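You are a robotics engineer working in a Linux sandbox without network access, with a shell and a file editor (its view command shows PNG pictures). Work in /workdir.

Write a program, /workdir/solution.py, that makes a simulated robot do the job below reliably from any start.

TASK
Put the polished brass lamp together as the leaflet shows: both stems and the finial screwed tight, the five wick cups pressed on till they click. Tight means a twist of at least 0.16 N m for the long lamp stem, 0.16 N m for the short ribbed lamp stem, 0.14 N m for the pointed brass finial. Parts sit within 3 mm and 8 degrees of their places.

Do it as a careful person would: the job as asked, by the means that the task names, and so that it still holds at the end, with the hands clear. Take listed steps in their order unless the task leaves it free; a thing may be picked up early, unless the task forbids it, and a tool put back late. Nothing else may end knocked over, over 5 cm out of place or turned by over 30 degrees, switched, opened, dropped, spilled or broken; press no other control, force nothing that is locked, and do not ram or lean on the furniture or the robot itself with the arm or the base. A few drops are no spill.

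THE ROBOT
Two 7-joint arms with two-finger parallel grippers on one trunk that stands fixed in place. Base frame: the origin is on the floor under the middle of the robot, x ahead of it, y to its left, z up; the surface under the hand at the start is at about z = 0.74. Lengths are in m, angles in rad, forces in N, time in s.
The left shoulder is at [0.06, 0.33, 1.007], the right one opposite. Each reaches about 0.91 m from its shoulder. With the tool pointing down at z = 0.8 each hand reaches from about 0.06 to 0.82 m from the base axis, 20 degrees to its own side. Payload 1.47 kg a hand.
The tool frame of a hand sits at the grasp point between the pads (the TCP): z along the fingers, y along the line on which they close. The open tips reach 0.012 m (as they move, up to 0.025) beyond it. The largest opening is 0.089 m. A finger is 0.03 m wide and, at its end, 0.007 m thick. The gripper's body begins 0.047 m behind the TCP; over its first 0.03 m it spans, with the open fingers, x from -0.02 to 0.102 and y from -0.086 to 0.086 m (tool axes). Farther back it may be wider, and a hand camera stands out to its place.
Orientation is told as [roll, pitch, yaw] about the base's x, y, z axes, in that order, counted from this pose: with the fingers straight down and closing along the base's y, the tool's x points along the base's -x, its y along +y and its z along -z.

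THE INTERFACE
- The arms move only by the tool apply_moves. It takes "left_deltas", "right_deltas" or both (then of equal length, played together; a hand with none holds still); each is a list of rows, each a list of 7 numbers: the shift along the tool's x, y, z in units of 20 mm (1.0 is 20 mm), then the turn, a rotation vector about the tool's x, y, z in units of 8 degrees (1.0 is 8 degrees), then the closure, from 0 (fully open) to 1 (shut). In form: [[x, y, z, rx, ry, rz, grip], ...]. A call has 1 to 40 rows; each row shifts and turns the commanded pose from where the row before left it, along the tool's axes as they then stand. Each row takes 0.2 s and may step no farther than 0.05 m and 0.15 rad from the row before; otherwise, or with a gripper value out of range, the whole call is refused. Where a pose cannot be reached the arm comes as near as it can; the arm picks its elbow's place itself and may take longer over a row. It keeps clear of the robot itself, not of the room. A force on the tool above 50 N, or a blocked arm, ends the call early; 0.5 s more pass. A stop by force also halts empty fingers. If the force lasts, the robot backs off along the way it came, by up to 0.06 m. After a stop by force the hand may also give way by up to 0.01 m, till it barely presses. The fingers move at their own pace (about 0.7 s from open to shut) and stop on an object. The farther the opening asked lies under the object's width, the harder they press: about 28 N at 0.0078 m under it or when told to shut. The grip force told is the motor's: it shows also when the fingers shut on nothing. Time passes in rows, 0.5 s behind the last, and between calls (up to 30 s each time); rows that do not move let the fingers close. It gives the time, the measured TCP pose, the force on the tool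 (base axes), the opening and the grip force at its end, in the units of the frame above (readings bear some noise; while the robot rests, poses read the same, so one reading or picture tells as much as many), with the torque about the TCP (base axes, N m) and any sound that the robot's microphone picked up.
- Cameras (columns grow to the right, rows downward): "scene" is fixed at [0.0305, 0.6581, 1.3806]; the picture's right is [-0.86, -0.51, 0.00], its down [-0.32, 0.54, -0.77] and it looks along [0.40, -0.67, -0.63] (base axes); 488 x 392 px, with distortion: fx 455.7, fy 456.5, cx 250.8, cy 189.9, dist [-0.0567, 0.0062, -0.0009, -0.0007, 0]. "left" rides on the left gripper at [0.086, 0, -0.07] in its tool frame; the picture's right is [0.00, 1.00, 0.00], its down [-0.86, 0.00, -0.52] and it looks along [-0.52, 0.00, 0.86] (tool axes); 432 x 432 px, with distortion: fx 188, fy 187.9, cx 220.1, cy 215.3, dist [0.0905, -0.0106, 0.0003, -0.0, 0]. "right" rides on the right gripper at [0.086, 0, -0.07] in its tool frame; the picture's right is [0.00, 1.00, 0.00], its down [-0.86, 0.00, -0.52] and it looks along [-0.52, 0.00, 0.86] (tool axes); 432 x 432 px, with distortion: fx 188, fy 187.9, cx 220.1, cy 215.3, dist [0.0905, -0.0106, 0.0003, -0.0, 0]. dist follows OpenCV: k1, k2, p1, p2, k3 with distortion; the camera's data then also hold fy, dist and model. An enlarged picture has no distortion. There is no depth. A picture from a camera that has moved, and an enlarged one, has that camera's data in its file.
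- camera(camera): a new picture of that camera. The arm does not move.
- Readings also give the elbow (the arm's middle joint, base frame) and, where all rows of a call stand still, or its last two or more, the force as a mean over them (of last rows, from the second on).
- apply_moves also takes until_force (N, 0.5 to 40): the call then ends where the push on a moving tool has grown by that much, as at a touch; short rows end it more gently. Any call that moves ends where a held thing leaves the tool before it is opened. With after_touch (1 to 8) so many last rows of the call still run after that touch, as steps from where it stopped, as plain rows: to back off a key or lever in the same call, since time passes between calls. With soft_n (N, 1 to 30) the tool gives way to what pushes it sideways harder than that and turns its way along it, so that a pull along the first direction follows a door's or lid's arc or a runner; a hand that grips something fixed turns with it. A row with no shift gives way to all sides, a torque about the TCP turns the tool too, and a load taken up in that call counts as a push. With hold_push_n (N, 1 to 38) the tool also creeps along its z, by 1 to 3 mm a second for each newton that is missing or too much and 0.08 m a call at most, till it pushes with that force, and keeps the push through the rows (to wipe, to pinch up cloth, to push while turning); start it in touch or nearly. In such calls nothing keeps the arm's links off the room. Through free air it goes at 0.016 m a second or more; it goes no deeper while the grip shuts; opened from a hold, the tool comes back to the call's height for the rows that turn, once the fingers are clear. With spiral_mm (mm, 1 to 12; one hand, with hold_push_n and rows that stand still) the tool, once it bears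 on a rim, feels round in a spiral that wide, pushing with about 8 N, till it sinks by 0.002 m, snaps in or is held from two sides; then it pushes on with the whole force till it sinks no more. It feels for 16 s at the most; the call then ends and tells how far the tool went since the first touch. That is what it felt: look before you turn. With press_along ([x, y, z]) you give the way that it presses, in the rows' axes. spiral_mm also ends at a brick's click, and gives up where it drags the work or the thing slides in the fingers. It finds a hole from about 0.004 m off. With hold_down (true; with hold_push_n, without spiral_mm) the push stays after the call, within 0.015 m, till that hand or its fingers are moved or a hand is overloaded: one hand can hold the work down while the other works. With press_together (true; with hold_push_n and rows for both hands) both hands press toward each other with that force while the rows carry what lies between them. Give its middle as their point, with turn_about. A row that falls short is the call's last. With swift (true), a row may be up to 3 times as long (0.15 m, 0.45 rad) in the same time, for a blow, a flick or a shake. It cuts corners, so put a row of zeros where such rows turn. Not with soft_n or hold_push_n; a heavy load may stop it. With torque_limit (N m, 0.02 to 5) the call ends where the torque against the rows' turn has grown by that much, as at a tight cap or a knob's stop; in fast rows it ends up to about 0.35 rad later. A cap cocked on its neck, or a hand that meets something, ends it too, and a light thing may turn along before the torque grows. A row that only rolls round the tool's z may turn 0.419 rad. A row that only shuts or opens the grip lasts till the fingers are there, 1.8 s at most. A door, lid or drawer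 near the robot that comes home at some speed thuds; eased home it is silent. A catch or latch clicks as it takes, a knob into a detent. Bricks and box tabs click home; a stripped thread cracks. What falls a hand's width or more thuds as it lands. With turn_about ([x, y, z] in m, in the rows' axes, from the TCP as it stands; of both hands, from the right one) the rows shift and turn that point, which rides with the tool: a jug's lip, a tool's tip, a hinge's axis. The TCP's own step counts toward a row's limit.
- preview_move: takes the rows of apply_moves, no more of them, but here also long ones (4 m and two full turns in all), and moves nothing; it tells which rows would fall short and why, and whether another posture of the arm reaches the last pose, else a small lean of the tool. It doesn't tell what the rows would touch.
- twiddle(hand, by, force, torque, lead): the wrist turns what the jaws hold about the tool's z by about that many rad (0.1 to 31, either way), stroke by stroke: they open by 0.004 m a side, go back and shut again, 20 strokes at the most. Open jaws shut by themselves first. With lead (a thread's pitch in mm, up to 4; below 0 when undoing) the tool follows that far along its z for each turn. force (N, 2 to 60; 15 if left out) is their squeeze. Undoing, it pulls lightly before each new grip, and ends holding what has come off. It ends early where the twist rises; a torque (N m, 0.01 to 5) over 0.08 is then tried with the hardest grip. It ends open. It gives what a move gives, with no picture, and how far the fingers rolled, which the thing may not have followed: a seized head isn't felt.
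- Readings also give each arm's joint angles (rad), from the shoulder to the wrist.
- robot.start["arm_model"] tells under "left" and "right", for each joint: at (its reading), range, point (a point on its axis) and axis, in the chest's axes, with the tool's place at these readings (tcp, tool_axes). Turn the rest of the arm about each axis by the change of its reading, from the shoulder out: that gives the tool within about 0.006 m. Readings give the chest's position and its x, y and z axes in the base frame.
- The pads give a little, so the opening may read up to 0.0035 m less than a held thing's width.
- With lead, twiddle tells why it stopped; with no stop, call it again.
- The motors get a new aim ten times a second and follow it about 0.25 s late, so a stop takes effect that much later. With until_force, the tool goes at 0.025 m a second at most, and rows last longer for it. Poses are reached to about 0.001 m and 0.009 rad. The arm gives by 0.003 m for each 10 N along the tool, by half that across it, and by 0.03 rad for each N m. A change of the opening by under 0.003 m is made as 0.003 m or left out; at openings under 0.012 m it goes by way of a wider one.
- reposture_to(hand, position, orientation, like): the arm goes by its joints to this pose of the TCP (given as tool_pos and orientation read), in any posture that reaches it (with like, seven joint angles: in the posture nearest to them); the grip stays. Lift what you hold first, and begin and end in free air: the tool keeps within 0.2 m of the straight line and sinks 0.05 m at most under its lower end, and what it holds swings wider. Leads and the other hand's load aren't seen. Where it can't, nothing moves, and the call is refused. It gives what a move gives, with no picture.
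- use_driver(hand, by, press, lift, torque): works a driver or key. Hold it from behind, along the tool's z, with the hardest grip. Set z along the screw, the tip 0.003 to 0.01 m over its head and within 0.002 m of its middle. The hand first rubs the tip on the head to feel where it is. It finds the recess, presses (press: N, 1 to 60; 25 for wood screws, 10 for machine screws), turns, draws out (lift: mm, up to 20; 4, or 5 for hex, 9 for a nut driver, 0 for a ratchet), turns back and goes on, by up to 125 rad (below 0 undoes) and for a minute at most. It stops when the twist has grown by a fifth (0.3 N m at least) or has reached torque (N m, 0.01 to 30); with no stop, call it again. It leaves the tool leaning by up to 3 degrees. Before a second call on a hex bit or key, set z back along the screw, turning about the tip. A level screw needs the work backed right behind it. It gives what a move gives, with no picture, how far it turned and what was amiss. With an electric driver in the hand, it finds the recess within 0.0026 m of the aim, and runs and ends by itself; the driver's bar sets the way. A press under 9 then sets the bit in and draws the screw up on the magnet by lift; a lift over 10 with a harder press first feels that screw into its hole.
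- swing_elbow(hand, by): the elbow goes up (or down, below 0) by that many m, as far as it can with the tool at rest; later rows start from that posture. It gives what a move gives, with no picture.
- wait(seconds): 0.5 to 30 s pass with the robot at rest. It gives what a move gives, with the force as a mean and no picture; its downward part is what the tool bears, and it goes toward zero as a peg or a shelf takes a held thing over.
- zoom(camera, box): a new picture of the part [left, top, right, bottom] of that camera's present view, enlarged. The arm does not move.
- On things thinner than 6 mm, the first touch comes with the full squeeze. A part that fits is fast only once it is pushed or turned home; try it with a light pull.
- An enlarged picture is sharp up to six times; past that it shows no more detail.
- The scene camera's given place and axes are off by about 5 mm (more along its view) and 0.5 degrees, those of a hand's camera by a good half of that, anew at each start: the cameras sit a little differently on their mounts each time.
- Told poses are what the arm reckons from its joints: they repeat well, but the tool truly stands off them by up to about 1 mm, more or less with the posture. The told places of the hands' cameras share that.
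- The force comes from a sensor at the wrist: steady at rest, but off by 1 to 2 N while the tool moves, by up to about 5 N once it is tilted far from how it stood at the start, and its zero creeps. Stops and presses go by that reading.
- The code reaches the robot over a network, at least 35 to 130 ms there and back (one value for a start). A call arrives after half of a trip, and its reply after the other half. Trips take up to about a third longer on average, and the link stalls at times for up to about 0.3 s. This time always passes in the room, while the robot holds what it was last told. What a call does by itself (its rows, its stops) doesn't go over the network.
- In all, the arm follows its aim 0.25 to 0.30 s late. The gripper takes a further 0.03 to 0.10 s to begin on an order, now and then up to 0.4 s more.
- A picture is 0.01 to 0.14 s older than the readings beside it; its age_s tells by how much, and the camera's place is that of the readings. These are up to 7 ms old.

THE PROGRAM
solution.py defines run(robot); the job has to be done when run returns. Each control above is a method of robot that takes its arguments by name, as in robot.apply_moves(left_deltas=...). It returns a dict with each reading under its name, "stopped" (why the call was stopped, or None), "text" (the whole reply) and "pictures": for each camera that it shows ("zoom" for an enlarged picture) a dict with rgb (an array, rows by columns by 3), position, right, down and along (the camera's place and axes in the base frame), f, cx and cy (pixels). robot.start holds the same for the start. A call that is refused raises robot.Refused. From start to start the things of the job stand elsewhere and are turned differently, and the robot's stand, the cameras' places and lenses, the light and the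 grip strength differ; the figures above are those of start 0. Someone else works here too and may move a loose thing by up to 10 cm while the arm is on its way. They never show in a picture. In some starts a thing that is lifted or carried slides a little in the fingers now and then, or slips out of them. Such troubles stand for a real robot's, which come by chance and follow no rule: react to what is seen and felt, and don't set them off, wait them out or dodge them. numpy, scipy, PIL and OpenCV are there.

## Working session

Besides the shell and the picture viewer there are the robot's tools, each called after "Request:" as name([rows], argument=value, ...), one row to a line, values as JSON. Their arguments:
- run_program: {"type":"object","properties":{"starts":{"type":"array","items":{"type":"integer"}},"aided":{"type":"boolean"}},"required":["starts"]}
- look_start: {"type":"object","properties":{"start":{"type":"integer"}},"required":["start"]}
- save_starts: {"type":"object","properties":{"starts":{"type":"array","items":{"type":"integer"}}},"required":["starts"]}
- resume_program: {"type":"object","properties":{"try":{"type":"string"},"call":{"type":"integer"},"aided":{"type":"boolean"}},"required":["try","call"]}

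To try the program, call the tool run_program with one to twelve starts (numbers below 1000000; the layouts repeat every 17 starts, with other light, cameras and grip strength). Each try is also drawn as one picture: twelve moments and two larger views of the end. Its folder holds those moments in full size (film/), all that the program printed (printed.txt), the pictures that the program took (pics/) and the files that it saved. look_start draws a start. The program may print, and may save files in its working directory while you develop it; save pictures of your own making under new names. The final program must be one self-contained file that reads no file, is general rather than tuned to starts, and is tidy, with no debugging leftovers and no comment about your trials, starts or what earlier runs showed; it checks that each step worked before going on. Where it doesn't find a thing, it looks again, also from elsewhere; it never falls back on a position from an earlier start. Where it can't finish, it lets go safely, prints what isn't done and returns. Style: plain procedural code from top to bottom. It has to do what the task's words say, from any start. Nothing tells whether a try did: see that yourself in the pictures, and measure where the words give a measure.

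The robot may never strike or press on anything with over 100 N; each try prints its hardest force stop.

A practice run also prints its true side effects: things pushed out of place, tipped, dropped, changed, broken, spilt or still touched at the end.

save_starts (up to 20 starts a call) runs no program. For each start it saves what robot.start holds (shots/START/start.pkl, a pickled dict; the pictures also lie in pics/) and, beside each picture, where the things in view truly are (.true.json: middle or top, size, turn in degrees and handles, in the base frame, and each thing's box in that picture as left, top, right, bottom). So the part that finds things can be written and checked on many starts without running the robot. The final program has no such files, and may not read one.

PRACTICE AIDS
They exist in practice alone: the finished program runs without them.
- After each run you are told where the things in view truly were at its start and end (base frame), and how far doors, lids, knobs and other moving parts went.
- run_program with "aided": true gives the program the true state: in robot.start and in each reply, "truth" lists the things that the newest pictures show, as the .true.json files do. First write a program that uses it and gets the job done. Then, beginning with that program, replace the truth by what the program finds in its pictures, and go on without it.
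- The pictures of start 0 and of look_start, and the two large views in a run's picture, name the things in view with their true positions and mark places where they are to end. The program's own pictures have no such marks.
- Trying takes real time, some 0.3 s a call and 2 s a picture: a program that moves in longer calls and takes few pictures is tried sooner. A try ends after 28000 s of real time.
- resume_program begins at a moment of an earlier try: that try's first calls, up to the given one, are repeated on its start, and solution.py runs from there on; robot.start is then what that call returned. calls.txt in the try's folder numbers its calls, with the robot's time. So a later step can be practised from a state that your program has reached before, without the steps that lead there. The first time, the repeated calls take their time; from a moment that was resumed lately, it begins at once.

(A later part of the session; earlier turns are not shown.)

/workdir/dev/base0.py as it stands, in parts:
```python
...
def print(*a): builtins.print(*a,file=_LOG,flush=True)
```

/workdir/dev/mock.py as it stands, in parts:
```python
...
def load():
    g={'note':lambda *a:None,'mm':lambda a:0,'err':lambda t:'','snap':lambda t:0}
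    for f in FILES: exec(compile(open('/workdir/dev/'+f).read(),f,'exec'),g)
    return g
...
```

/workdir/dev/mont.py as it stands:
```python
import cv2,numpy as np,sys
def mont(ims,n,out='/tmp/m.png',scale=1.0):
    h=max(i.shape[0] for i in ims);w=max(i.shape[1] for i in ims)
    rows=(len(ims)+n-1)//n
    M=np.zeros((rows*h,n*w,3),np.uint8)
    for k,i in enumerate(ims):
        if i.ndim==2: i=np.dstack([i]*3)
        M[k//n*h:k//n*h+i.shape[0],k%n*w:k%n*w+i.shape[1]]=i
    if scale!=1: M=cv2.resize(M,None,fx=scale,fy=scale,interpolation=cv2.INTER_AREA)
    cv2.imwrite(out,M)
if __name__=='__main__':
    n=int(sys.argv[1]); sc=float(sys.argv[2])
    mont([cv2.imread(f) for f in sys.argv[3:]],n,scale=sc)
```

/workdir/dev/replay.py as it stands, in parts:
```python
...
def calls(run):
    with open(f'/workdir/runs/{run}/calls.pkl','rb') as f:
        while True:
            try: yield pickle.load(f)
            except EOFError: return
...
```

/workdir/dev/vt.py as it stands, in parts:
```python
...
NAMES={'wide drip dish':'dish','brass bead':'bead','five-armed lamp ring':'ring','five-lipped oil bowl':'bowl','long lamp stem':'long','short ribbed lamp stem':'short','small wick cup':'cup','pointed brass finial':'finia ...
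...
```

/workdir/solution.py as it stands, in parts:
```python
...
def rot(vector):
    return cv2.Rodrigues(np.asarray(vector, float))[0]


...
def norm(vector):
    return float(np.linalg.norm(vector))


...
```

```bash
cd /workdir/runs; for d in 011_* 012_* 013_*; do echo $d $(stat -c '%y' $d/solution.py | cut -c12-19) $(stat -c '%w' $d/dev.txt | cut -c12-19) $(stat -c '%y' $d/dev.txt | cut -c12-19) $(tail -1 $d/dev.txt); done; nproc; free -g | head -2
cd ../dev; cat > slide.py <<'E'
import sys
from replay import *
from mock import load
from vt import NAMES
g=load(); rot=g['rot']; np.set_printoptions(precision=1,suppress=True)
for run in sys.argv[1:]:
    cur={}
    for i,(n,k,q) in enumerate(calls(run)):
        if n!='apply_moves' or not q.get('truth'): continue
        for h in ('left','right'):
            if h+'_deltas' not in k: continue
            w=q[h+'_grip_width']; shut=k[h+'_deltas'][-1][6]>0.99
            if not(shut and w>0.015):
                if h in cur:
                    c=cur.pop(h)
                    if len(c['v'])>3:
                        v=np.array(c['v']); d=v-v[0]; j=abs(d[:,:3]).max(1).argmax()
                        if abs(d[:,:3]).max()>1.2 or abs(d[:,3]).max()>2.5: print(run,c['i'],i,c['kind'],'first',v[0],'steps',[(c['n'][m+1],np.diff(v,axis=0)[m]) for m in range(len(v)-1) if abs(np.diff(v,axis=0)[m]).max()>1.2][:4])
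                continue
            r,p_,y=q[h+'_orientation']; R=rot([0,0,y])@rot([0,p_,0])@rot([r,0,0])@g['FINGERS_DOWN']; p=np.array(q[h+'_tool_pos'])
            ts=[t for t in q['truth'] if t['name'] in NAMES and NAMES[t['name']]!='foot']
            if h in cur: ts=[t for t in ts if NAMES[t['name']]==cur[h]['kind']]
            if not ts: continue
            t=min(ts,key=lambda t:np.linalg.norm(t['centre']-p))
            if np.linalg.norm(t['centre']-p)>0.07: continue
            c=cur.setdefault(h,{'i':i,'kind':NAMES[t['name']],'v':[],'n':[]})
            tl=t.get('tilt',0) if R[2,2]<-0.995 else 0
            c['v'].append([*((t['centre']-p)@R*1e3),tl]); c['n'].append(i)
E
python3 slide.py 013_start18 013_start19 013_start20 | cut -c1-330
```

```text
011_start0 17:48:17 17:48:18 17:51:50 right t=87.5 p=[0.2795, -0.5198, 1.1005] o=[-0.002, 0.002, -0.005] F=[-0.5, -0.2, 0.1] T=[0.04, -0.07, -0.01] w=0.0887 gf=0.0 {} [1.491, -1.614, -0.476, 2.033, -0.911, 2.524, -2.433]
011_start1 17:48:44 17:48:45 17:52:06 right t=80.9 p=[0.279, -0.5198, 1.1005] o=[0.003, -0.002, 0.002] F=[0.1, -0.2, -0.1] T=[0.02, 0.02, 0.0] w=0.089 gf=0.0 {} [1.491, -1.618, -0.475, 2.032, -0.909, 2.524, -2.44]
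011_start2 17:48:16 17:48:16 17:51:43 right t=85.8 p=[0.2798, -0.5199, 1.0996] o=[0.0, 0.005, 0.002] F=[0.3, 0.4, 0.2] T=[-0.06, 0.05, -0.01] w=0.0887 gf=0.1 {} [1.471, -1.606, -0.49, 2.035, -0.906, 2.508, -2.454]
011_start3 17:47:49 17:47:50 17:50:47 right t=75.6 p=[0.2798, -0.5199, 1.1001] o=[-0.002, -0.002, -0.002] F=[0.1, -0.4, -0.3] T=[0.07, 0.01, 0.0] w=0.0889 gf=0.1 {} [0.668, -1.072, -0.688, 2.152, -0.627, 1.878, -3.065]
011_start4 17:48:17 17:48:17 17:51:54 right t=88.6 p=[0.2802, -0.5196, 1.1003] o=[0.004, 0.0, 0.0] F=[0.1, -0.1, 0.2] T=[0.02, 0.03, 0.0] w=0.0888 gf=0.0 {} [0.7, -1.091, -0.693, 2.145, -0.639, 1.899, -3.042]
011_start5 17:48:16 17:48:16 17:51:41 right t=83.5 p=[0.2799, -0.52, 1.1006] o=[0.003, 0.003, 0.003] F=[-0.2, -0.2, 0.0] T=[0.02, -0.02, 0.0] w=0.0889 gf=0.1 {} [1.491, -1.613, -0.478, 2.028, -0.908, 2.524, -2.44]
011_start6 17:47:49 17:47:50 17:51:20 right t=82.8 p=[0.3135, -0.4889, 1.093] o=[-0.003, -0.004, -0.695] F=[0.2, -0.3, 0.0] T=[0.03, 0.03, 0.01] w=0.0888 gf=0.0 {'right hand out of reach, approached as far as the arm can': 'row 1 (row 1: joint 3, 7 at its end (1 is at the shoulder); short by 0.01 m and 0.14 rad)'} [2.463, 0.607, -3.058, 2.222, 0.044, 1.524, -3.06]
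011_start7 17:47:49 17:47:50 17:51:00 right t=79.6 p=[0.3127, -0.4893, 1.0932] o=[-0.012, 0.002, -0.686] F=[0.1, 0.0, -0.2] T=[0.0, 0.02, 0.01] w=0.0889 gf=0.0 {'right hand out of reach, approached as far as the arm can': 'row 1 (row 1: joint 3, 7 at its end (1 is at the shoulder); short by 0.01 m and 0.14 rad)'} [2.47, 0.604, -3.06, 2.218, 0.035, 1.527, -3.061]
011_start8 17:47:49 17:47:50 17:51:10 right t=82.8 p=[0.2797, -0.5199, 1.1008] o=[-0.001, 0.0, 0.0] F=[-0.3, 0.0, 0.0] T=[0.0, -0.05, -0.01] w=0.0888 gf=0.1 {} [0.696, -1.089, -0.691, 2.147, -0.641, 1.897, -3.046]
012_start17 18:46:58 18:46:59 18:56:42 478/515 END real 583 s cpu 62 s
013_start18 21:44:28 21:44:29 22:29:57 1109/1003 END real 2727 s cpu 72 s
013_start19 21:44:28 21:44:29 22:36:11 1140/1044 END real 3101 s cpu 73 s
013_start20 21:44:28 21:44:29 22:40:55 1233/1091 END real 3385 s cpu 64 s
013_start21 21:44:28 21:44:29 21:46:06 59/59 END real 97 s cpu 3 s
2
               total        used        free      shared  buff/cache   available
Mem:               3           0           3           0           0           3
013_start18 305 318 cup first [10.2 -0.1 16.1 69. ] steps [(311, array([-0.4,  0.1, -1.2, -3. ])), (315, array([ 0.6,  0.6, -0.5,  2. ]))]
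013_start18 373 386 short first [12.  -0.2 10.1  0. ] steps [(379, array([ 0.3, -0.3, -0.2, 55. ])), (381, array([  0.1,  -0.2,   0.6, -56. ]))]
013_start18 512 530 long first [ 0.1  0.4 25.5  0. ] steps []
013_start18 559 595 long first [ 4.7  0.5 25.2  0. ] steps []
013_start18 603 654 long first [ 2.6  0.2 24.8  0. ] steps []
013_start19 364 376 short first [11.2 -0.3 11.9  0. ] steps [(370, array([-1.2, -0.8,  0.7,  0. ]))]
013_start19 389 401 finial first [11.2 -0.5 11.9  0. ] steps [(395, array([-1.8, -0.1,  0.4,  0. ]))]
013_start19 452 468 dish first [-0.3 -0.3 19.8  0. ] steps []
013_start19 523 542 long first [ 0.6 -0.3 24.9  1. ] steps [(530, array([-1.3,  0.8,  0.1,  0. ]))]
013_start19 614 665 long first [ 1.1  0.8 24.3  0. ] steps []
013_start19 673 724 long first [ 2.   0.1 24.5  0. ] steps []
013_start19 732 787 long first [ 0.6  0.2 24.7  0. ] steps [(764, array([-0.5,  1.2,  0. ,  0. ]))]
013_start20 184 197 long first [22.5  0.1  4.5  0. ] steps [(190, array([ 0.8,  0.3,  0.3, 65. ])), (192, array([  0.7,   0.8,   0.8, -65. ]))]
013_start20 370 426 long first [-0.1  0.2 25.1  0. ] steps [(382, array([ 0.2, -0.1,  0.5,  3. ])), (388, array([-0.9,  1.2, -0.1, -2. ]))]
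013_start20 450 503 long first [ 1.3 -0.9 25.1  0. ] steps [(461, array([ 0.2, -1. ,  0.5,  2. ])), (465, array([-1.1,  0.8, -0. , -2. ]))]
013_start20 555 575 long first [-1.  -0.3 24.6  0. ] steps []
013_start20 583 634 long first [ 3.1 -0.3 24.9  0. ] steps []
013_start20 638 689 long first [ 0.9 -0.5 24.8  0. ] steps []
013_start20 697 748 long first [ 0.7 -0.5 24.8  0. ] steps []
013_start20 756 817 long first [ 1.4 -0.6 23.8  0. ] steps []
013_start20 919 942 short first [0.5 0.4 3.6 0. ] steps [(926, array([ 0.4,  0.5, -1.3,  0. ])), (927, array([-0.6, -2.5,  0.2,  0. ])), (937, array([ 1.5, -0.3, -0.2,  0. ]))]
013_start20 1012 1087 cup first [ 0.7  1.  23.2  0. ] steps [(1029, array([-1.5,  0.1, -0.2,  5. ])), (1030, array([ 0.4,  0.4, -0.2,  2. ])), (1033, array([ 0.2, -0. ,  0.3, -2. ])), (1044, array([ 1.2,  0.2, -0.8, -3. ]))]
```

```bash
cd /workdir/dev; cat > wob.py <<'E'
import sys
from replay import *
from vt import NAMES
np.set_printoptions(precision=1,suppress=True,linewidth=200)
run,a,b,h,kind=sys.argv[1],int(sys.argv[2]),int(sys.argv[3]),sys.argv[4],sys.argv[5]; f0=None
for i,(n,k,q) in enumerate(calls(run)):
    if i>b: break
    if i<a or n!='apply_moves': continue
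    T={NAMES.get(t['name']):t for t in q.get('truth') or []}
    rows=np.array(k[h+'_deltas']); s=rows.sum(0)
    ft=T.get('foot'); st=T.get(kind)
    if f0 is None: f0=np.array((ft or st)['centre'])
    d=lambda t:'%s y%.0f t%.0f'%((np.array(t['centre'])-f0)*1e3,t['yaw'],t.get('tilt',0)) if t else '-'
    print(i,'n%d'%len(rows),s[:3]*20,'r%.2f'%(s[5]*0.1396),'g%.2f'%rows[-1,6],'tcp',(np.array(q[h+'_tool_pos'])-f0)*1e3,'yaw%.0f'%np.degrees(q[h+'_orientation'][2]),'j7 %.2f'%q[h+'_joint angles'][6],'foot',d(ft),kind,d(st),'F',np.array(q[h+'_wrist_force']),'Tz %.2f'%q[h+'_ft_torque'][2],'S' if q['stopped'] else '')
E
python3 wob.py 013_start18 523 563 left long
```

```text
523 n3 [ 1.8 -0.3 32.4] r0.00 g1.00 tcp [ -1.2   2.1 140.9] yaw-61 j7 2.13 foot [0. 0. 0.] y90 t0 long [ -1.   2. 115.] y5 t1 F [-0.1  0.1 -2.5] Tz 0.00 
524 n1 [ 0.   0.1 17.8] r0.00 g1.00 tcp [ -0.3   0.4 132.1] yaw-61 j7 2.12 foot [0. 0. 0.] y90 t0 long [  0.   0. 106.] y5 t0 F [ 0.8 -1.8 -2.5] Tz 0.01 S
525 n31 [-0.1 13.4  2.1] r4.38 g1.00 tcp [ -1.   -2.6 131. ] yaw47 j7 -1.69 foot [-1. -3.  0.] y79 t0 long [ -1.  -3. 105.] y114 t0 F [ 2.2 -0.5 -2.9] Tz -0.01 
526 n2 [0. 0. 0.] r0.00 g1.00 tcp [ -1.1  -2.6 131. ] yaw48 j7 -1.68 foot [-1. -3.  0.] y79 t0 long [ -1.  -3. 105.] y114 t0 F [ 1.9 -0.6 -3. ] Tz -0.04 
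527 n1 [-0.  0. -6.] r0.00 g1.00 tcp [ -1.6  -3.9 130.9] yaw48 j7 -1.68 foot [-2. -4.  0.] y79 t0 long [ -2.  -4. 105.] y114 t0 F [-0.1 -1.8 -5.4] Tz -0.03 S
528 n2 [0. 0. 0.] r0.00 g1.00 tcp [ -1.6  -3.8 130.9] yaw48 j7 -1.68 foot [-2. -4.  0.] y79 t0 long [ -2.  -4. 105.] y114 t0 F [ 0.7 -2.4 -4.7] Tz -0.01 
529 n1 [-1.2  0.4 -0.1] r0.00 g1.00 tcp [ -1.4  -2.4 130.8] yaw48 j7 -1.68 foot [-1. -3.  0.] y79 t0 long [ -1.  -3. 105.] y114 t0 F [-0.8 -2.3 -4. ] Tz 0.01 
530 n1 [0. 0. 0.] r0.00 g0.58 tcp [ -1.2  -1.5 131.3] yaw48 j7 -1.68 foot [-1. -3.  0.] y79 t0 long [ -1.  -3. 105.] y114 t0 F [-0.2 -0.1  0.2] Tz -0.01 
531 n1 [-2.  -0.   0.4] r-0.00 g0.58 tcp [  0.7  -0.7 130.4] yaw47 j7 -1.71 foot [-1. -3.  0.] y79 t0 long [ -1.  -3. 105.] y114 t0 F [ 0.1  0.3 -0.1] Tz -0.01 
532 n10 [0. 0. 0.] r-4.01 g0.58 tcp [  0.4  -0.9 130.8] yaw-82 j7 2.31 foot [-1. -3.  0.] y79 t0 long [ -1.  -3. 105.] y114 t0 F [-0.4 -0.7 -0.5] Tz -0.01 
533 n1 [ 0.9 -0.2 -0.1] r0.00 g0.58 tcp [  0.3   0.4 130.8] yaw-82 j7 2.34 foot [-1. -3.  0.] y79 t0 long [ -1.  -3. 105.] y114 t0 F [-0.3  0.  -0.2] Tz -0.01 
534 n1 [-0.4 -0.2 -0.1] r-0.00 g0.58 tcp [ -0.8  -0.9 130.8] yaw-83 j7 2.33 foot [-1. -3.  0.] y79 t0 long [ -1.  -3. 105.] y114 t0 F [-0.6 -0.2 -0.1] Tz 0.00 
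535 n1 [ 0.7  1.  -0.1] r-0.00 g0.58 tcp [  0.4   0.7 130.5] yaw-82 j7 2.37 foot [-1. -3.  0.] y79 t0 long [ -1.  -3. 105.] y114 t0 F [0.  0.8 0. ] Tz 0.00 
536 n1 [-0.7 -0.4 -0.4] r-0.00 g0.58 tcp [  0.9   0.1 131.8] yaw-82 j7 2.37 foot [-1. -3.  0.] y79 t0 long [ -1.  -3. 105.] y114 t0 F [0.1 0.5 0. ] Tz -0.01 
537 n3 [0. 0. 0.] r0.00 g0.58 tcp [  0.7   0.  131.7] yaw-82 j7 2.37 foot [-1. -3.  0.] y79 t0 long [ -1.  -3. 105.] y114 t0 F [-0.1  0.5  0. ] Tz -0.01 
538 n1 [0. 0. 0.] r0.00 g1.00 tcp [ -0.8  -1.  131.5] yaw-82 j7 2.34 foot [-1. -3.  0.] y79 t0 long [  0.  -3. 106.] y114 t0 F [-4.6 -0.4  1.1] Tz -0.03 
539 n12 [0.  0.  1.1] r4.58 g1.00 tcp [  0.9   1.3 130.6] yaw16 j7 -2.26 foot [3. 2. 0.] y71 t0 long [  3.   2. 104.] y-149 t0 F [-3.5  2.5  1.6] Tz 0.03 
540 n1 [0. 0. 0.] r0.00 g0.58 tcp [  0.9   1.4 130.7] yaw16 j7 -2.25 foot [3. 2. 0.] y71 t0 long [  3.   2. 104.] y-149 t0 F [-0.3  0.2  0.2] Tz -0.01 
541 n1 [ 1.1 -1.2  0.9] r-0.00 g0.58 tcp [ -0.2  -1.3 129.3] yaw16 j7 -2.24 foot [3. 2. 0.] y71 t0 long [  3.   2. 104.] y-149 t0 F [-0.5 -0.5  0.2] Tz 0.01 
542 n11 [0. 0. 0.] r-4.49 g0.58 tcp [  0.1  -0.9 128.9] yaw-87 j7 2.23 foot [3. 2. 0.] y71 t0 long [  3.   2. 104.] y-141 t0 F [-0.3 -0.2  0.2] Tz -0.01 
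543 n1 [ 0.8  0.1 -0.9] r0.00 g0.58 tcp [  0.1  -0.8 129.9] yaw-87 j7 2.24 foot [3. 2. 0.] y71 t0 long [  3.   2. 104.] y-141 t0 F [-0.2  0.3  0. ] Tz -0.01 
544 n1 [0.7 0.1 0.1] r-0.00 g0.58 tcp [ -0.1   0.1 129.9] yaw-87 j7 2.25 foot [3. 2. 0.] y71 t0 long [  3.   2. 104.] y-141 t0 F [-0.2  0.2  0.1] Tz -0.01 
545 n3 [0. 0. 0.] r0.00 g0.58 tcp [  0.    0.2 129.9] yaw-87 j7 2.25 foot [3. 2. 0.] y71 t0 long [  3.   2. 104.] y-141 t0 F [-0.1  0.3  0.2] Tz -0.01 
546 n1 [0. 0. 0.] r0.00 g1.00 tcp [  1.3   0.5 130.1] yaw-87 j7 2.25 foot [1. 2. 0.] y71 t0 long [  1.   2. 104.] y-141 t0 F [2.8 0.3 0.1] Tz -0.02 
547 n11 [0.  0.  1.1] r4.50 g1.00 tcp [ -1.9  -1.1 129.3] yaw15 j7 -2.26 foot [-3. -2.  0.] y63 t0 long [ -3.  -2. 103.] y-39 t0 F [-0.7 -2.8  0.2] Tz 0.03 
548 n1 [0. 0. 0.] r0.00 g0.58 tcp [ -0.2  -0.1 129.3] yaw15 j7 -2.28 foot [-4. -2.  0.] y63 t0 long [ -4.  -2. 103.] y-39 t0 F [0.1 0.1 0.1] Tz -0.01 
549 n1 [-0.3 -0.   0.6] r0.00 g0.58 tcp [  0.1   0.3 128. ] yaw15 j7 -2.25 foot [-4. -2.  0.] y63 t0 long [ -4.  -2. 103.] y-39 t0 F [ 0.   0.2 -0.1] Tz -0.01 
550 n11 [0. 0. 0.] r-4.50 g0.58 tcp [  0.2   0.2 128.4] yaw-87 j7 1.75 foot [-3. -2.  0.] y63 t0 long [ -3.  -2. 103.] y-32 t0 F [ 0.5  0.2 -0.8] Tz -0.01 
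551 n3 [0. 0. 0.] r0.00 g0.58 tcp [  0.2   0.2 128.4] yaw-87 j7 1.75 foot [-3. -2.  0.] y63 t0 long [ -3.  -2. 103.] y-32 t0 F [ 0.2  0.2 -0.1] Tz -0.01 
552 n1 [0. 0. 0.] r0.00 g1.00 tcp [ -1.   -0.5 128.3] yaw-87 j7 1.75 foot [-1. -2.  0.] y64 t0 long [ -1.  -2. 103.] y-32 t0 F [-3.4 -0.4  1.2] Tz -0.03 
553 n21 [0. 0. 1.] r4.04 g1.00 tcp [  1.2   1.8 127.3] yaw41 j7 -1.43 foot [3. 3. 0.] y58 t0 long [  3.   3. 103.] y97 t0 F [-0.7  3.6  0.3] Tz 0.00 
554 n1 [0. 0. 0.] r0.00 g0.58 tcp [  0.1   0.5 128.4] yaw41 j7 -1.43 foot [3. 3. 0.] y58 t0 long [  3.   3. 102.] y97 t0 F [ 0.2  0.1 -0.1] Tz -0.01 
555 n1 [ 0.3 -0.4  0.5] r0.00 g0.58 tcp [  0.5   0.1 128.1] yaw41 j7 -1.43 foot [3. 3. 0.] y58 t0 long [  3.   3. 102.] y97 t0 F [0.2 0.5 0.7] Tz -0.01 
556 n10 [0. 0. 0.] r-3.76 g0.58 tcp [  0.    0.2 128.3] yaw-103 j7 1.98 foot [3. 3. 0.] y58 t0 long [  3.   3. 103.] y98 t0 F [-0.4  0.4  0.2] Tz -0.01 
557 n1 [-0.2  0.2  0.4] r-0.00 g0.58 tcp [  0.   0. 128.] yaw-104 j7 1.98 foot [3. 3. 0.] y58 t0 long [  3.   3. 103.] y98 t0 F [-0.2  0.3 -0.1] Tz -0.01 
558 n3 [0. 0. 0.] r0.00 g0.58 tcp [  0.   0. 128.] yaw-104 j7 1.98 foot [3. 3. 0.] y58 t0 long [  3.   3. 103.] y98 t0 F [-0.2  0.2 -0.2] Tz 0.00 
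559 n1 [0. 0. 0.] r0.00 g1.00 tcp [  1.4  -1.3 128.2] yaw-104 j7 1.97 foot [3. 3. 0.] y58 t0 long [  3.   3. 103.] y98 t0 F [ 2.6 -2.3  0.5] Tz -0.01 
560 n22 [0. 0. 1.] r4.25 g1.00 tcp [  1.5   1.7 127.9] yaw-174 j7 0.74 foot [7. 2. 0.] y54 t0 long [  7.   2. 102.] y27 t0 F [ 2.3 -1.5  0.1] Tz -0.05 S
561 n3 [0. 0. 0.] r0.00 g1.00 tcp [  1.5   1.8 127.9] yaw-174 j7 0.74 foot [7. 2. 0.] y54 t0 long [  7.   2. 102.] y27 t0 F [ 0.9 -2.   0.2] Tz -0.04 
562 n4 [0. 0. 0.] r0.20 g1.00 tcp [  1.5   2.5 127.9] yaw175 j7 0.55 foot [7. 2. 0.] y54 t0 long [  7.   2. 102.] y16 t0 F [-1.6  0.9  1.3] Tz 0.02 
563 n3 [0. 0. 0.] r0.00 g1.00 tcp [  1.6   2.5 127.9] yaw175 j7 0.55 foot [7. 2. 0.] y54 t0 long [  7.   2. 102.] y16 t0 F [-1.5  1.8  0.9] Tz 0.02 
```

```bash
cd /workdir/dev; python3 wob.py 013_start18 914 924 right short | cut -c1-190; echo; python3 wob.py 013_start20 982 993 right short | cut -c1-190 || true; grep -n 'PICK.*short' ../runs/013_start20/dev.txt; python3 - <<'E'
from replay import *
for i,(n,k,q) in enumerate(calls('013_start18')):
    if i in (917,954): print(i,k.keys(),q['stopped'],'|',q['text'][:900],'\n')
    if i in (952,953,954,955): print(i,[(t['centre'],t.get('tilt')) for t in q['truth'] if ('cup' in t['name'] and t['centre'][2]>0.85) or 'ring' in t['name']], q['right_tool_pos'])
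E
```

```text
914 n11 [0. 0. 0.] r-4.20 g0.59 tcp [  0.1   0.  196.1] yaw-34 j7 -1.91 foot [0. 0. 0.] y23 t0 short [  0.   0. 192.] y-54 t0 F [-0.3  0.3  0.2] Tz -0.02 
915 n3 [0. 0. 0.] r0.00 g0.59 tcp [  0.1  -0.3 196.1] yaw-34 j7 -1.91 foot [0. 0. 0.] y23 t0 short [  0.   0. 192.] y-54 t0 F [-0.2  0.4 -0.2] Tz -0.01 
916 n1 [0. 0. 0.] r0.00 g1.00 tcp [  0.2   0.  196.1] yaw-34 j7 -1.91 foot [0. 0. 0.] y23 t0 short [  0.   0. 192.] y-54 t0 F [ 0.7  1.7 -0.1] Tz 0.00 
917 n21 [0. 0. 1.] r4.19 g1.00 tcp [  0.4   0.1 195.5] yaw128 j7 1.24 foot [0. 0. 0.] y23 t0 short [  0.   0. 191.] y108 t0 F [-0.2  0.1  0.2] Tz -0.12 S
918 n3 [0. 0. 0.] r0.00 g1.00 tcp [  0.4   0.  195.5] yaw128 j7 1.24 foot [0. 0. 0.] y23 t0 short [  0.   0. 191.] y108 t0 F [0.  0.7 0.1] Tz -0.11 
919 n4 [0. 0. 0.] r0.20 g1.00 tcp [  0.4   0.1 195.4] yaw117 j7 1.41 foot [0. 0. 0.] y23 t0 short [  0.   0. 191.] y97 t0 F [-0.3 -0.2 -0.3] Tz 0.22 
920 n3 [0. 0. 0.] r0.00 g1.00 tcp [  0.4   0.1 195.4] yaw117 j7 1.41 foot [0. 0. 0.] y23 t0 short [  0.   0. 191.] y97 t0 F [-0.2 -0.2 -0.4] Tz 0.19 
921 n2 [0. 0. 0.] r0.09 g1.00 tcp [  0.4   0.  195.4] yaw112 j7 1.48 foot [0. 0. 0.] y23 t0 short [  0.   0. 191.] y93 t0 F [ 0.   0.6 -0.4] Tz 0.29 
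922 n3 [0. 0. 0.] r0.00 g1.00 tcp [  0.4   0.  195.4] yaw112 j7 1.48 foot [0. 0. 0.] y23 t0 short [  0.   0. 191.] y92 t0 F [-0.1  0.5 -0.4] Tz 0.24 
923 n1 [0. 0. 0.] r0.00 g0.54 tcp [  0.4   0.  195.4] yaw112 j7 1.49 foot [0. 0. 0.] y23 t0 short [  0.   0. 191.] y93 t0 F [-0.2  0.6 -0.3] Tz 0.00 
924 n2 [ -0.   0. -20.] r0.00 g0.54 tcp [ -0.3  -0.2 215.5] yaw112 j7 1.51 foot [0. 0. 0.] y23 t0 short [  0.   0. 191.] y93 t0 F [-0.4  0.2 -0.4] Tz 0.00 

982 n3 [0. 0. 0.] r0.00 g0.58 tcp [ -0.2   0.5 195.2] yaw-9 j7 -1.91 foot [0. 0. 0.] y-179 t0 short [  0.   0. 192.] y-173 t0 F [-0.7  1.2  0.3] Tz 0.00 
983 n1 [0. 0. 0.] r0.00 g1.00 tcp [ -0.3   0.2 195.3] yaw-9 j7 -1.91 foot [0. 0. 0.] y-179 t0 short [  0.   0. 192.] y-173 t0 F [-0.9 -0.3  0.7] Tz 0.00 
984 n21 [0. 0. 1.] r4.19 g1.00 tcp [  0.    0.1 194.4] yaw141 j7 1.40 foot [0. 0. 0.] y-179 t0 short [  0.   0. 191.] y-23 t0 F [-1.   1.   0.5] Tz -0.11 S
985 n3 [0. 0. 0.] r0.00 g1.00 tcp [ -0.1   0.1 194.4] yaw141 j7 1.40 foot [0. 0. 0.] y-179 t0 short [  0.   0. 191.] y-23 t0 F [-0.6  1.1  0.5] Tz -0.11 
986 n4 [0. 0. 0.] r0.20 g1.00 tcp [ -0.1   0.1 194.3] yaw130 j7 1.58 foot [0. 0. 0.] y-179 t0 short [  0.   0. 191.] y-34 t0 F [-0.5  0.8  0.8] Tz 0.22 
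987 n3 [0. 0. 0.] r0.00 g1.00 tcp [ -0.1   0.1 194.3] yaw130 j7 1.58 foot [0. 0. 0.] y-179 t0 short [  0.   0. 191.] y-34 t0 F [-0.3  0.8  0.4] Tz 0.17 
988 n3 [0. 0. 0.] r0.13 g1.00 tcp [ -0.1   0.2 194.3] yaw123 j7 1.71 foot [0. 0. 0.] y-179 t0 short [  0.   0. 191.] y-41 t0 F [-0.4  0.3  0.6] Tz 0.26 
989 n3 [0. 0. 0.] r0.00 g1.00 tcp [ -0.1   0.2 194.3] yaw123 j7 1.71 foot [0. 0. 0.] y-179 t0 short [  0.   0. 191.] y-42 t0 F [-0.5  0.5  0.6] Tz 0.19 
990 n2 [0. 0. 0.] r0.10 g1.00 tcp [  0.    0.2 194.3] yaw117 j7 1.80 foot [0. 0. 0.] y179 t0 short [  0.   0. 191.] y-47 t0 F [-0.5  0.8  0.3] Tz 0.41 
991 n3 [0. 0. 0.] r0.00 g1.00 tcp [  0.    0.2 194.3] yaw117 j7 1.80 foot [0. 0. 0.] y179 t0 short [  0.   0. 191.] y-47 t0 F [-0.3  0.6  0.2] Tz 0.40 
992 n1 [0. 0. 0.] r0.00 g0.54 tcp [  0.    0.1 194.3] yaw117 j7 1.81 foot [0. 0. 0.] y179 t0 short [  0.   0. 191.] y-47 t0 F [-0.6  0.8  0.3] Tz -0.01 
993 n2 [  0.   0. -20.] r0.00 g0.54 tcp [ -0.4   0.3 214.3] yaw117 j7 1.80 foot [0. 0. 0.] y179 t0 short [  0.   0. 191.] y-47 t0 F [-0.5  0.8  0.3] Tz -0.01 
27:237/232 PICK right short [0.583 -0.179 0.765] t 1.63 s 1.11 1 d 0.01 0.006
290:1011/902 PICK right short [0.553 -0.22 0.788] t 0
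917 dict_keys(['right_deltas', 'torque_limit']) stopped in row 19 (right hand): the torque grew by the amount asked; the commanded pose is now the measured one | clock: 1021.0
left_tool_pos: [0.3298, 0.5, 1.0702]
left_orientation: [0.002, 0.002, -3.14]
left_wrist_force: [-0.3, 0.5, 0.2]
left_ft_torque: [-0.06, -0.05, -0.02]
left_grip_width: 0.0448
left_grip_force: 0.1
left_joint angles: [-0.578, -0.545, 0.01, 2.246, 0.009, 1.44, -0.569]
left_elbow: [-0.029, 0.271, 1.2848]
right_tool_pos: [0.4304, 0.0611, 0.9945]
right_orientation: [-0.002, 0.0, 2.236]
right_wrist_force: [-0.2, 0.1, 0.2]
right_ft_torque: [-0.06, -0.02, -0.12]
right_grip_width: 0.028
right_grip_force: 28.1
right_joint angles: [-1.25, -0.728, 1.653, 1.649, 0.731, 1.456, 1.237]
right_elbow: [0.0469, -0.1249, 1.2231]
right joints allow a turn about the tool's z of: [1.92, -4.712]
chest position: [0.0, 0.0002, 1.007]
chest axes: [[1.0, 0.0, 0.0], [0.0, 1.0, 0.0], [0.0, 0.0, 1.0]]
stopped in row 19 (right hand): the torque grew by the amount asked; the commanded pose is now the measured 

952 [([0.425, 0.062, 0.92], 0), ([0.478, 0.093, 0.949], 1)] [0.4781, 0.0929, 0.9714]
953 [([0.425, 0.062, 0.921], 1), ([0.478, 0.094, 0.938], 4)] [0.4782, 0.0943, 0.9608]
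954 dict_keys(['right_deltas', 'until_force']) None | clock: 1063.3
left_tool_pos: [0.3294, 0.4996, 1.0705]
left_orientation: [0.002, 0.003, -3.14]
left_wrist_force: [-0.1, 0.5, 0.2]
left_ft_torque: [-0.06, -0.02, -0.01]
left_grip_width: 0.0448
left_grip_force: 0.0
left_joint angles: [-0.578, -0.545, 0.01, 2.246, 0.009, 1.44, -0.569]
left_elbow: [-0.029, 0.271, 1.2848]
right_tool_pos: [0.4783, 0.096, 0.9569]
right_orientation: [0.002, 0.019, -2.625]
right_wrist_force: [-4.1, -5.6, 27.1]
right_ft_torque: [-0.21, -0.01, -0.05]
right_grip_width: 0.0344
right_grip_force: 27.9
right_joint angles: [0.07, 0.654, 1.016, 1.477, -0.576, 1.311, 0.618]
right_elbow: [0.257, -0.272, 1.2229]
right joints allow a turn about the tool's z of: [2.618, -3.84]
chest position: [-0.0005, -0.0001, 1.007]
chest axes: [[1.0, 0.0, 0.0006], [0.0, 1.0, 0.0002], [-0.0006, -0.0002, 1.0]]
heard: snap 

954 [([0.426, 0.063, 0.922], 3), ([0.478, 0.096, 0.936], 3)] [0.4783, 0.096, 0.9569]
955 [([0.425, 0.061, 0.921], 1), ([0.477, 0.092, 0.938], 0)] [0.4773, 0.0928, 0.9595]
```

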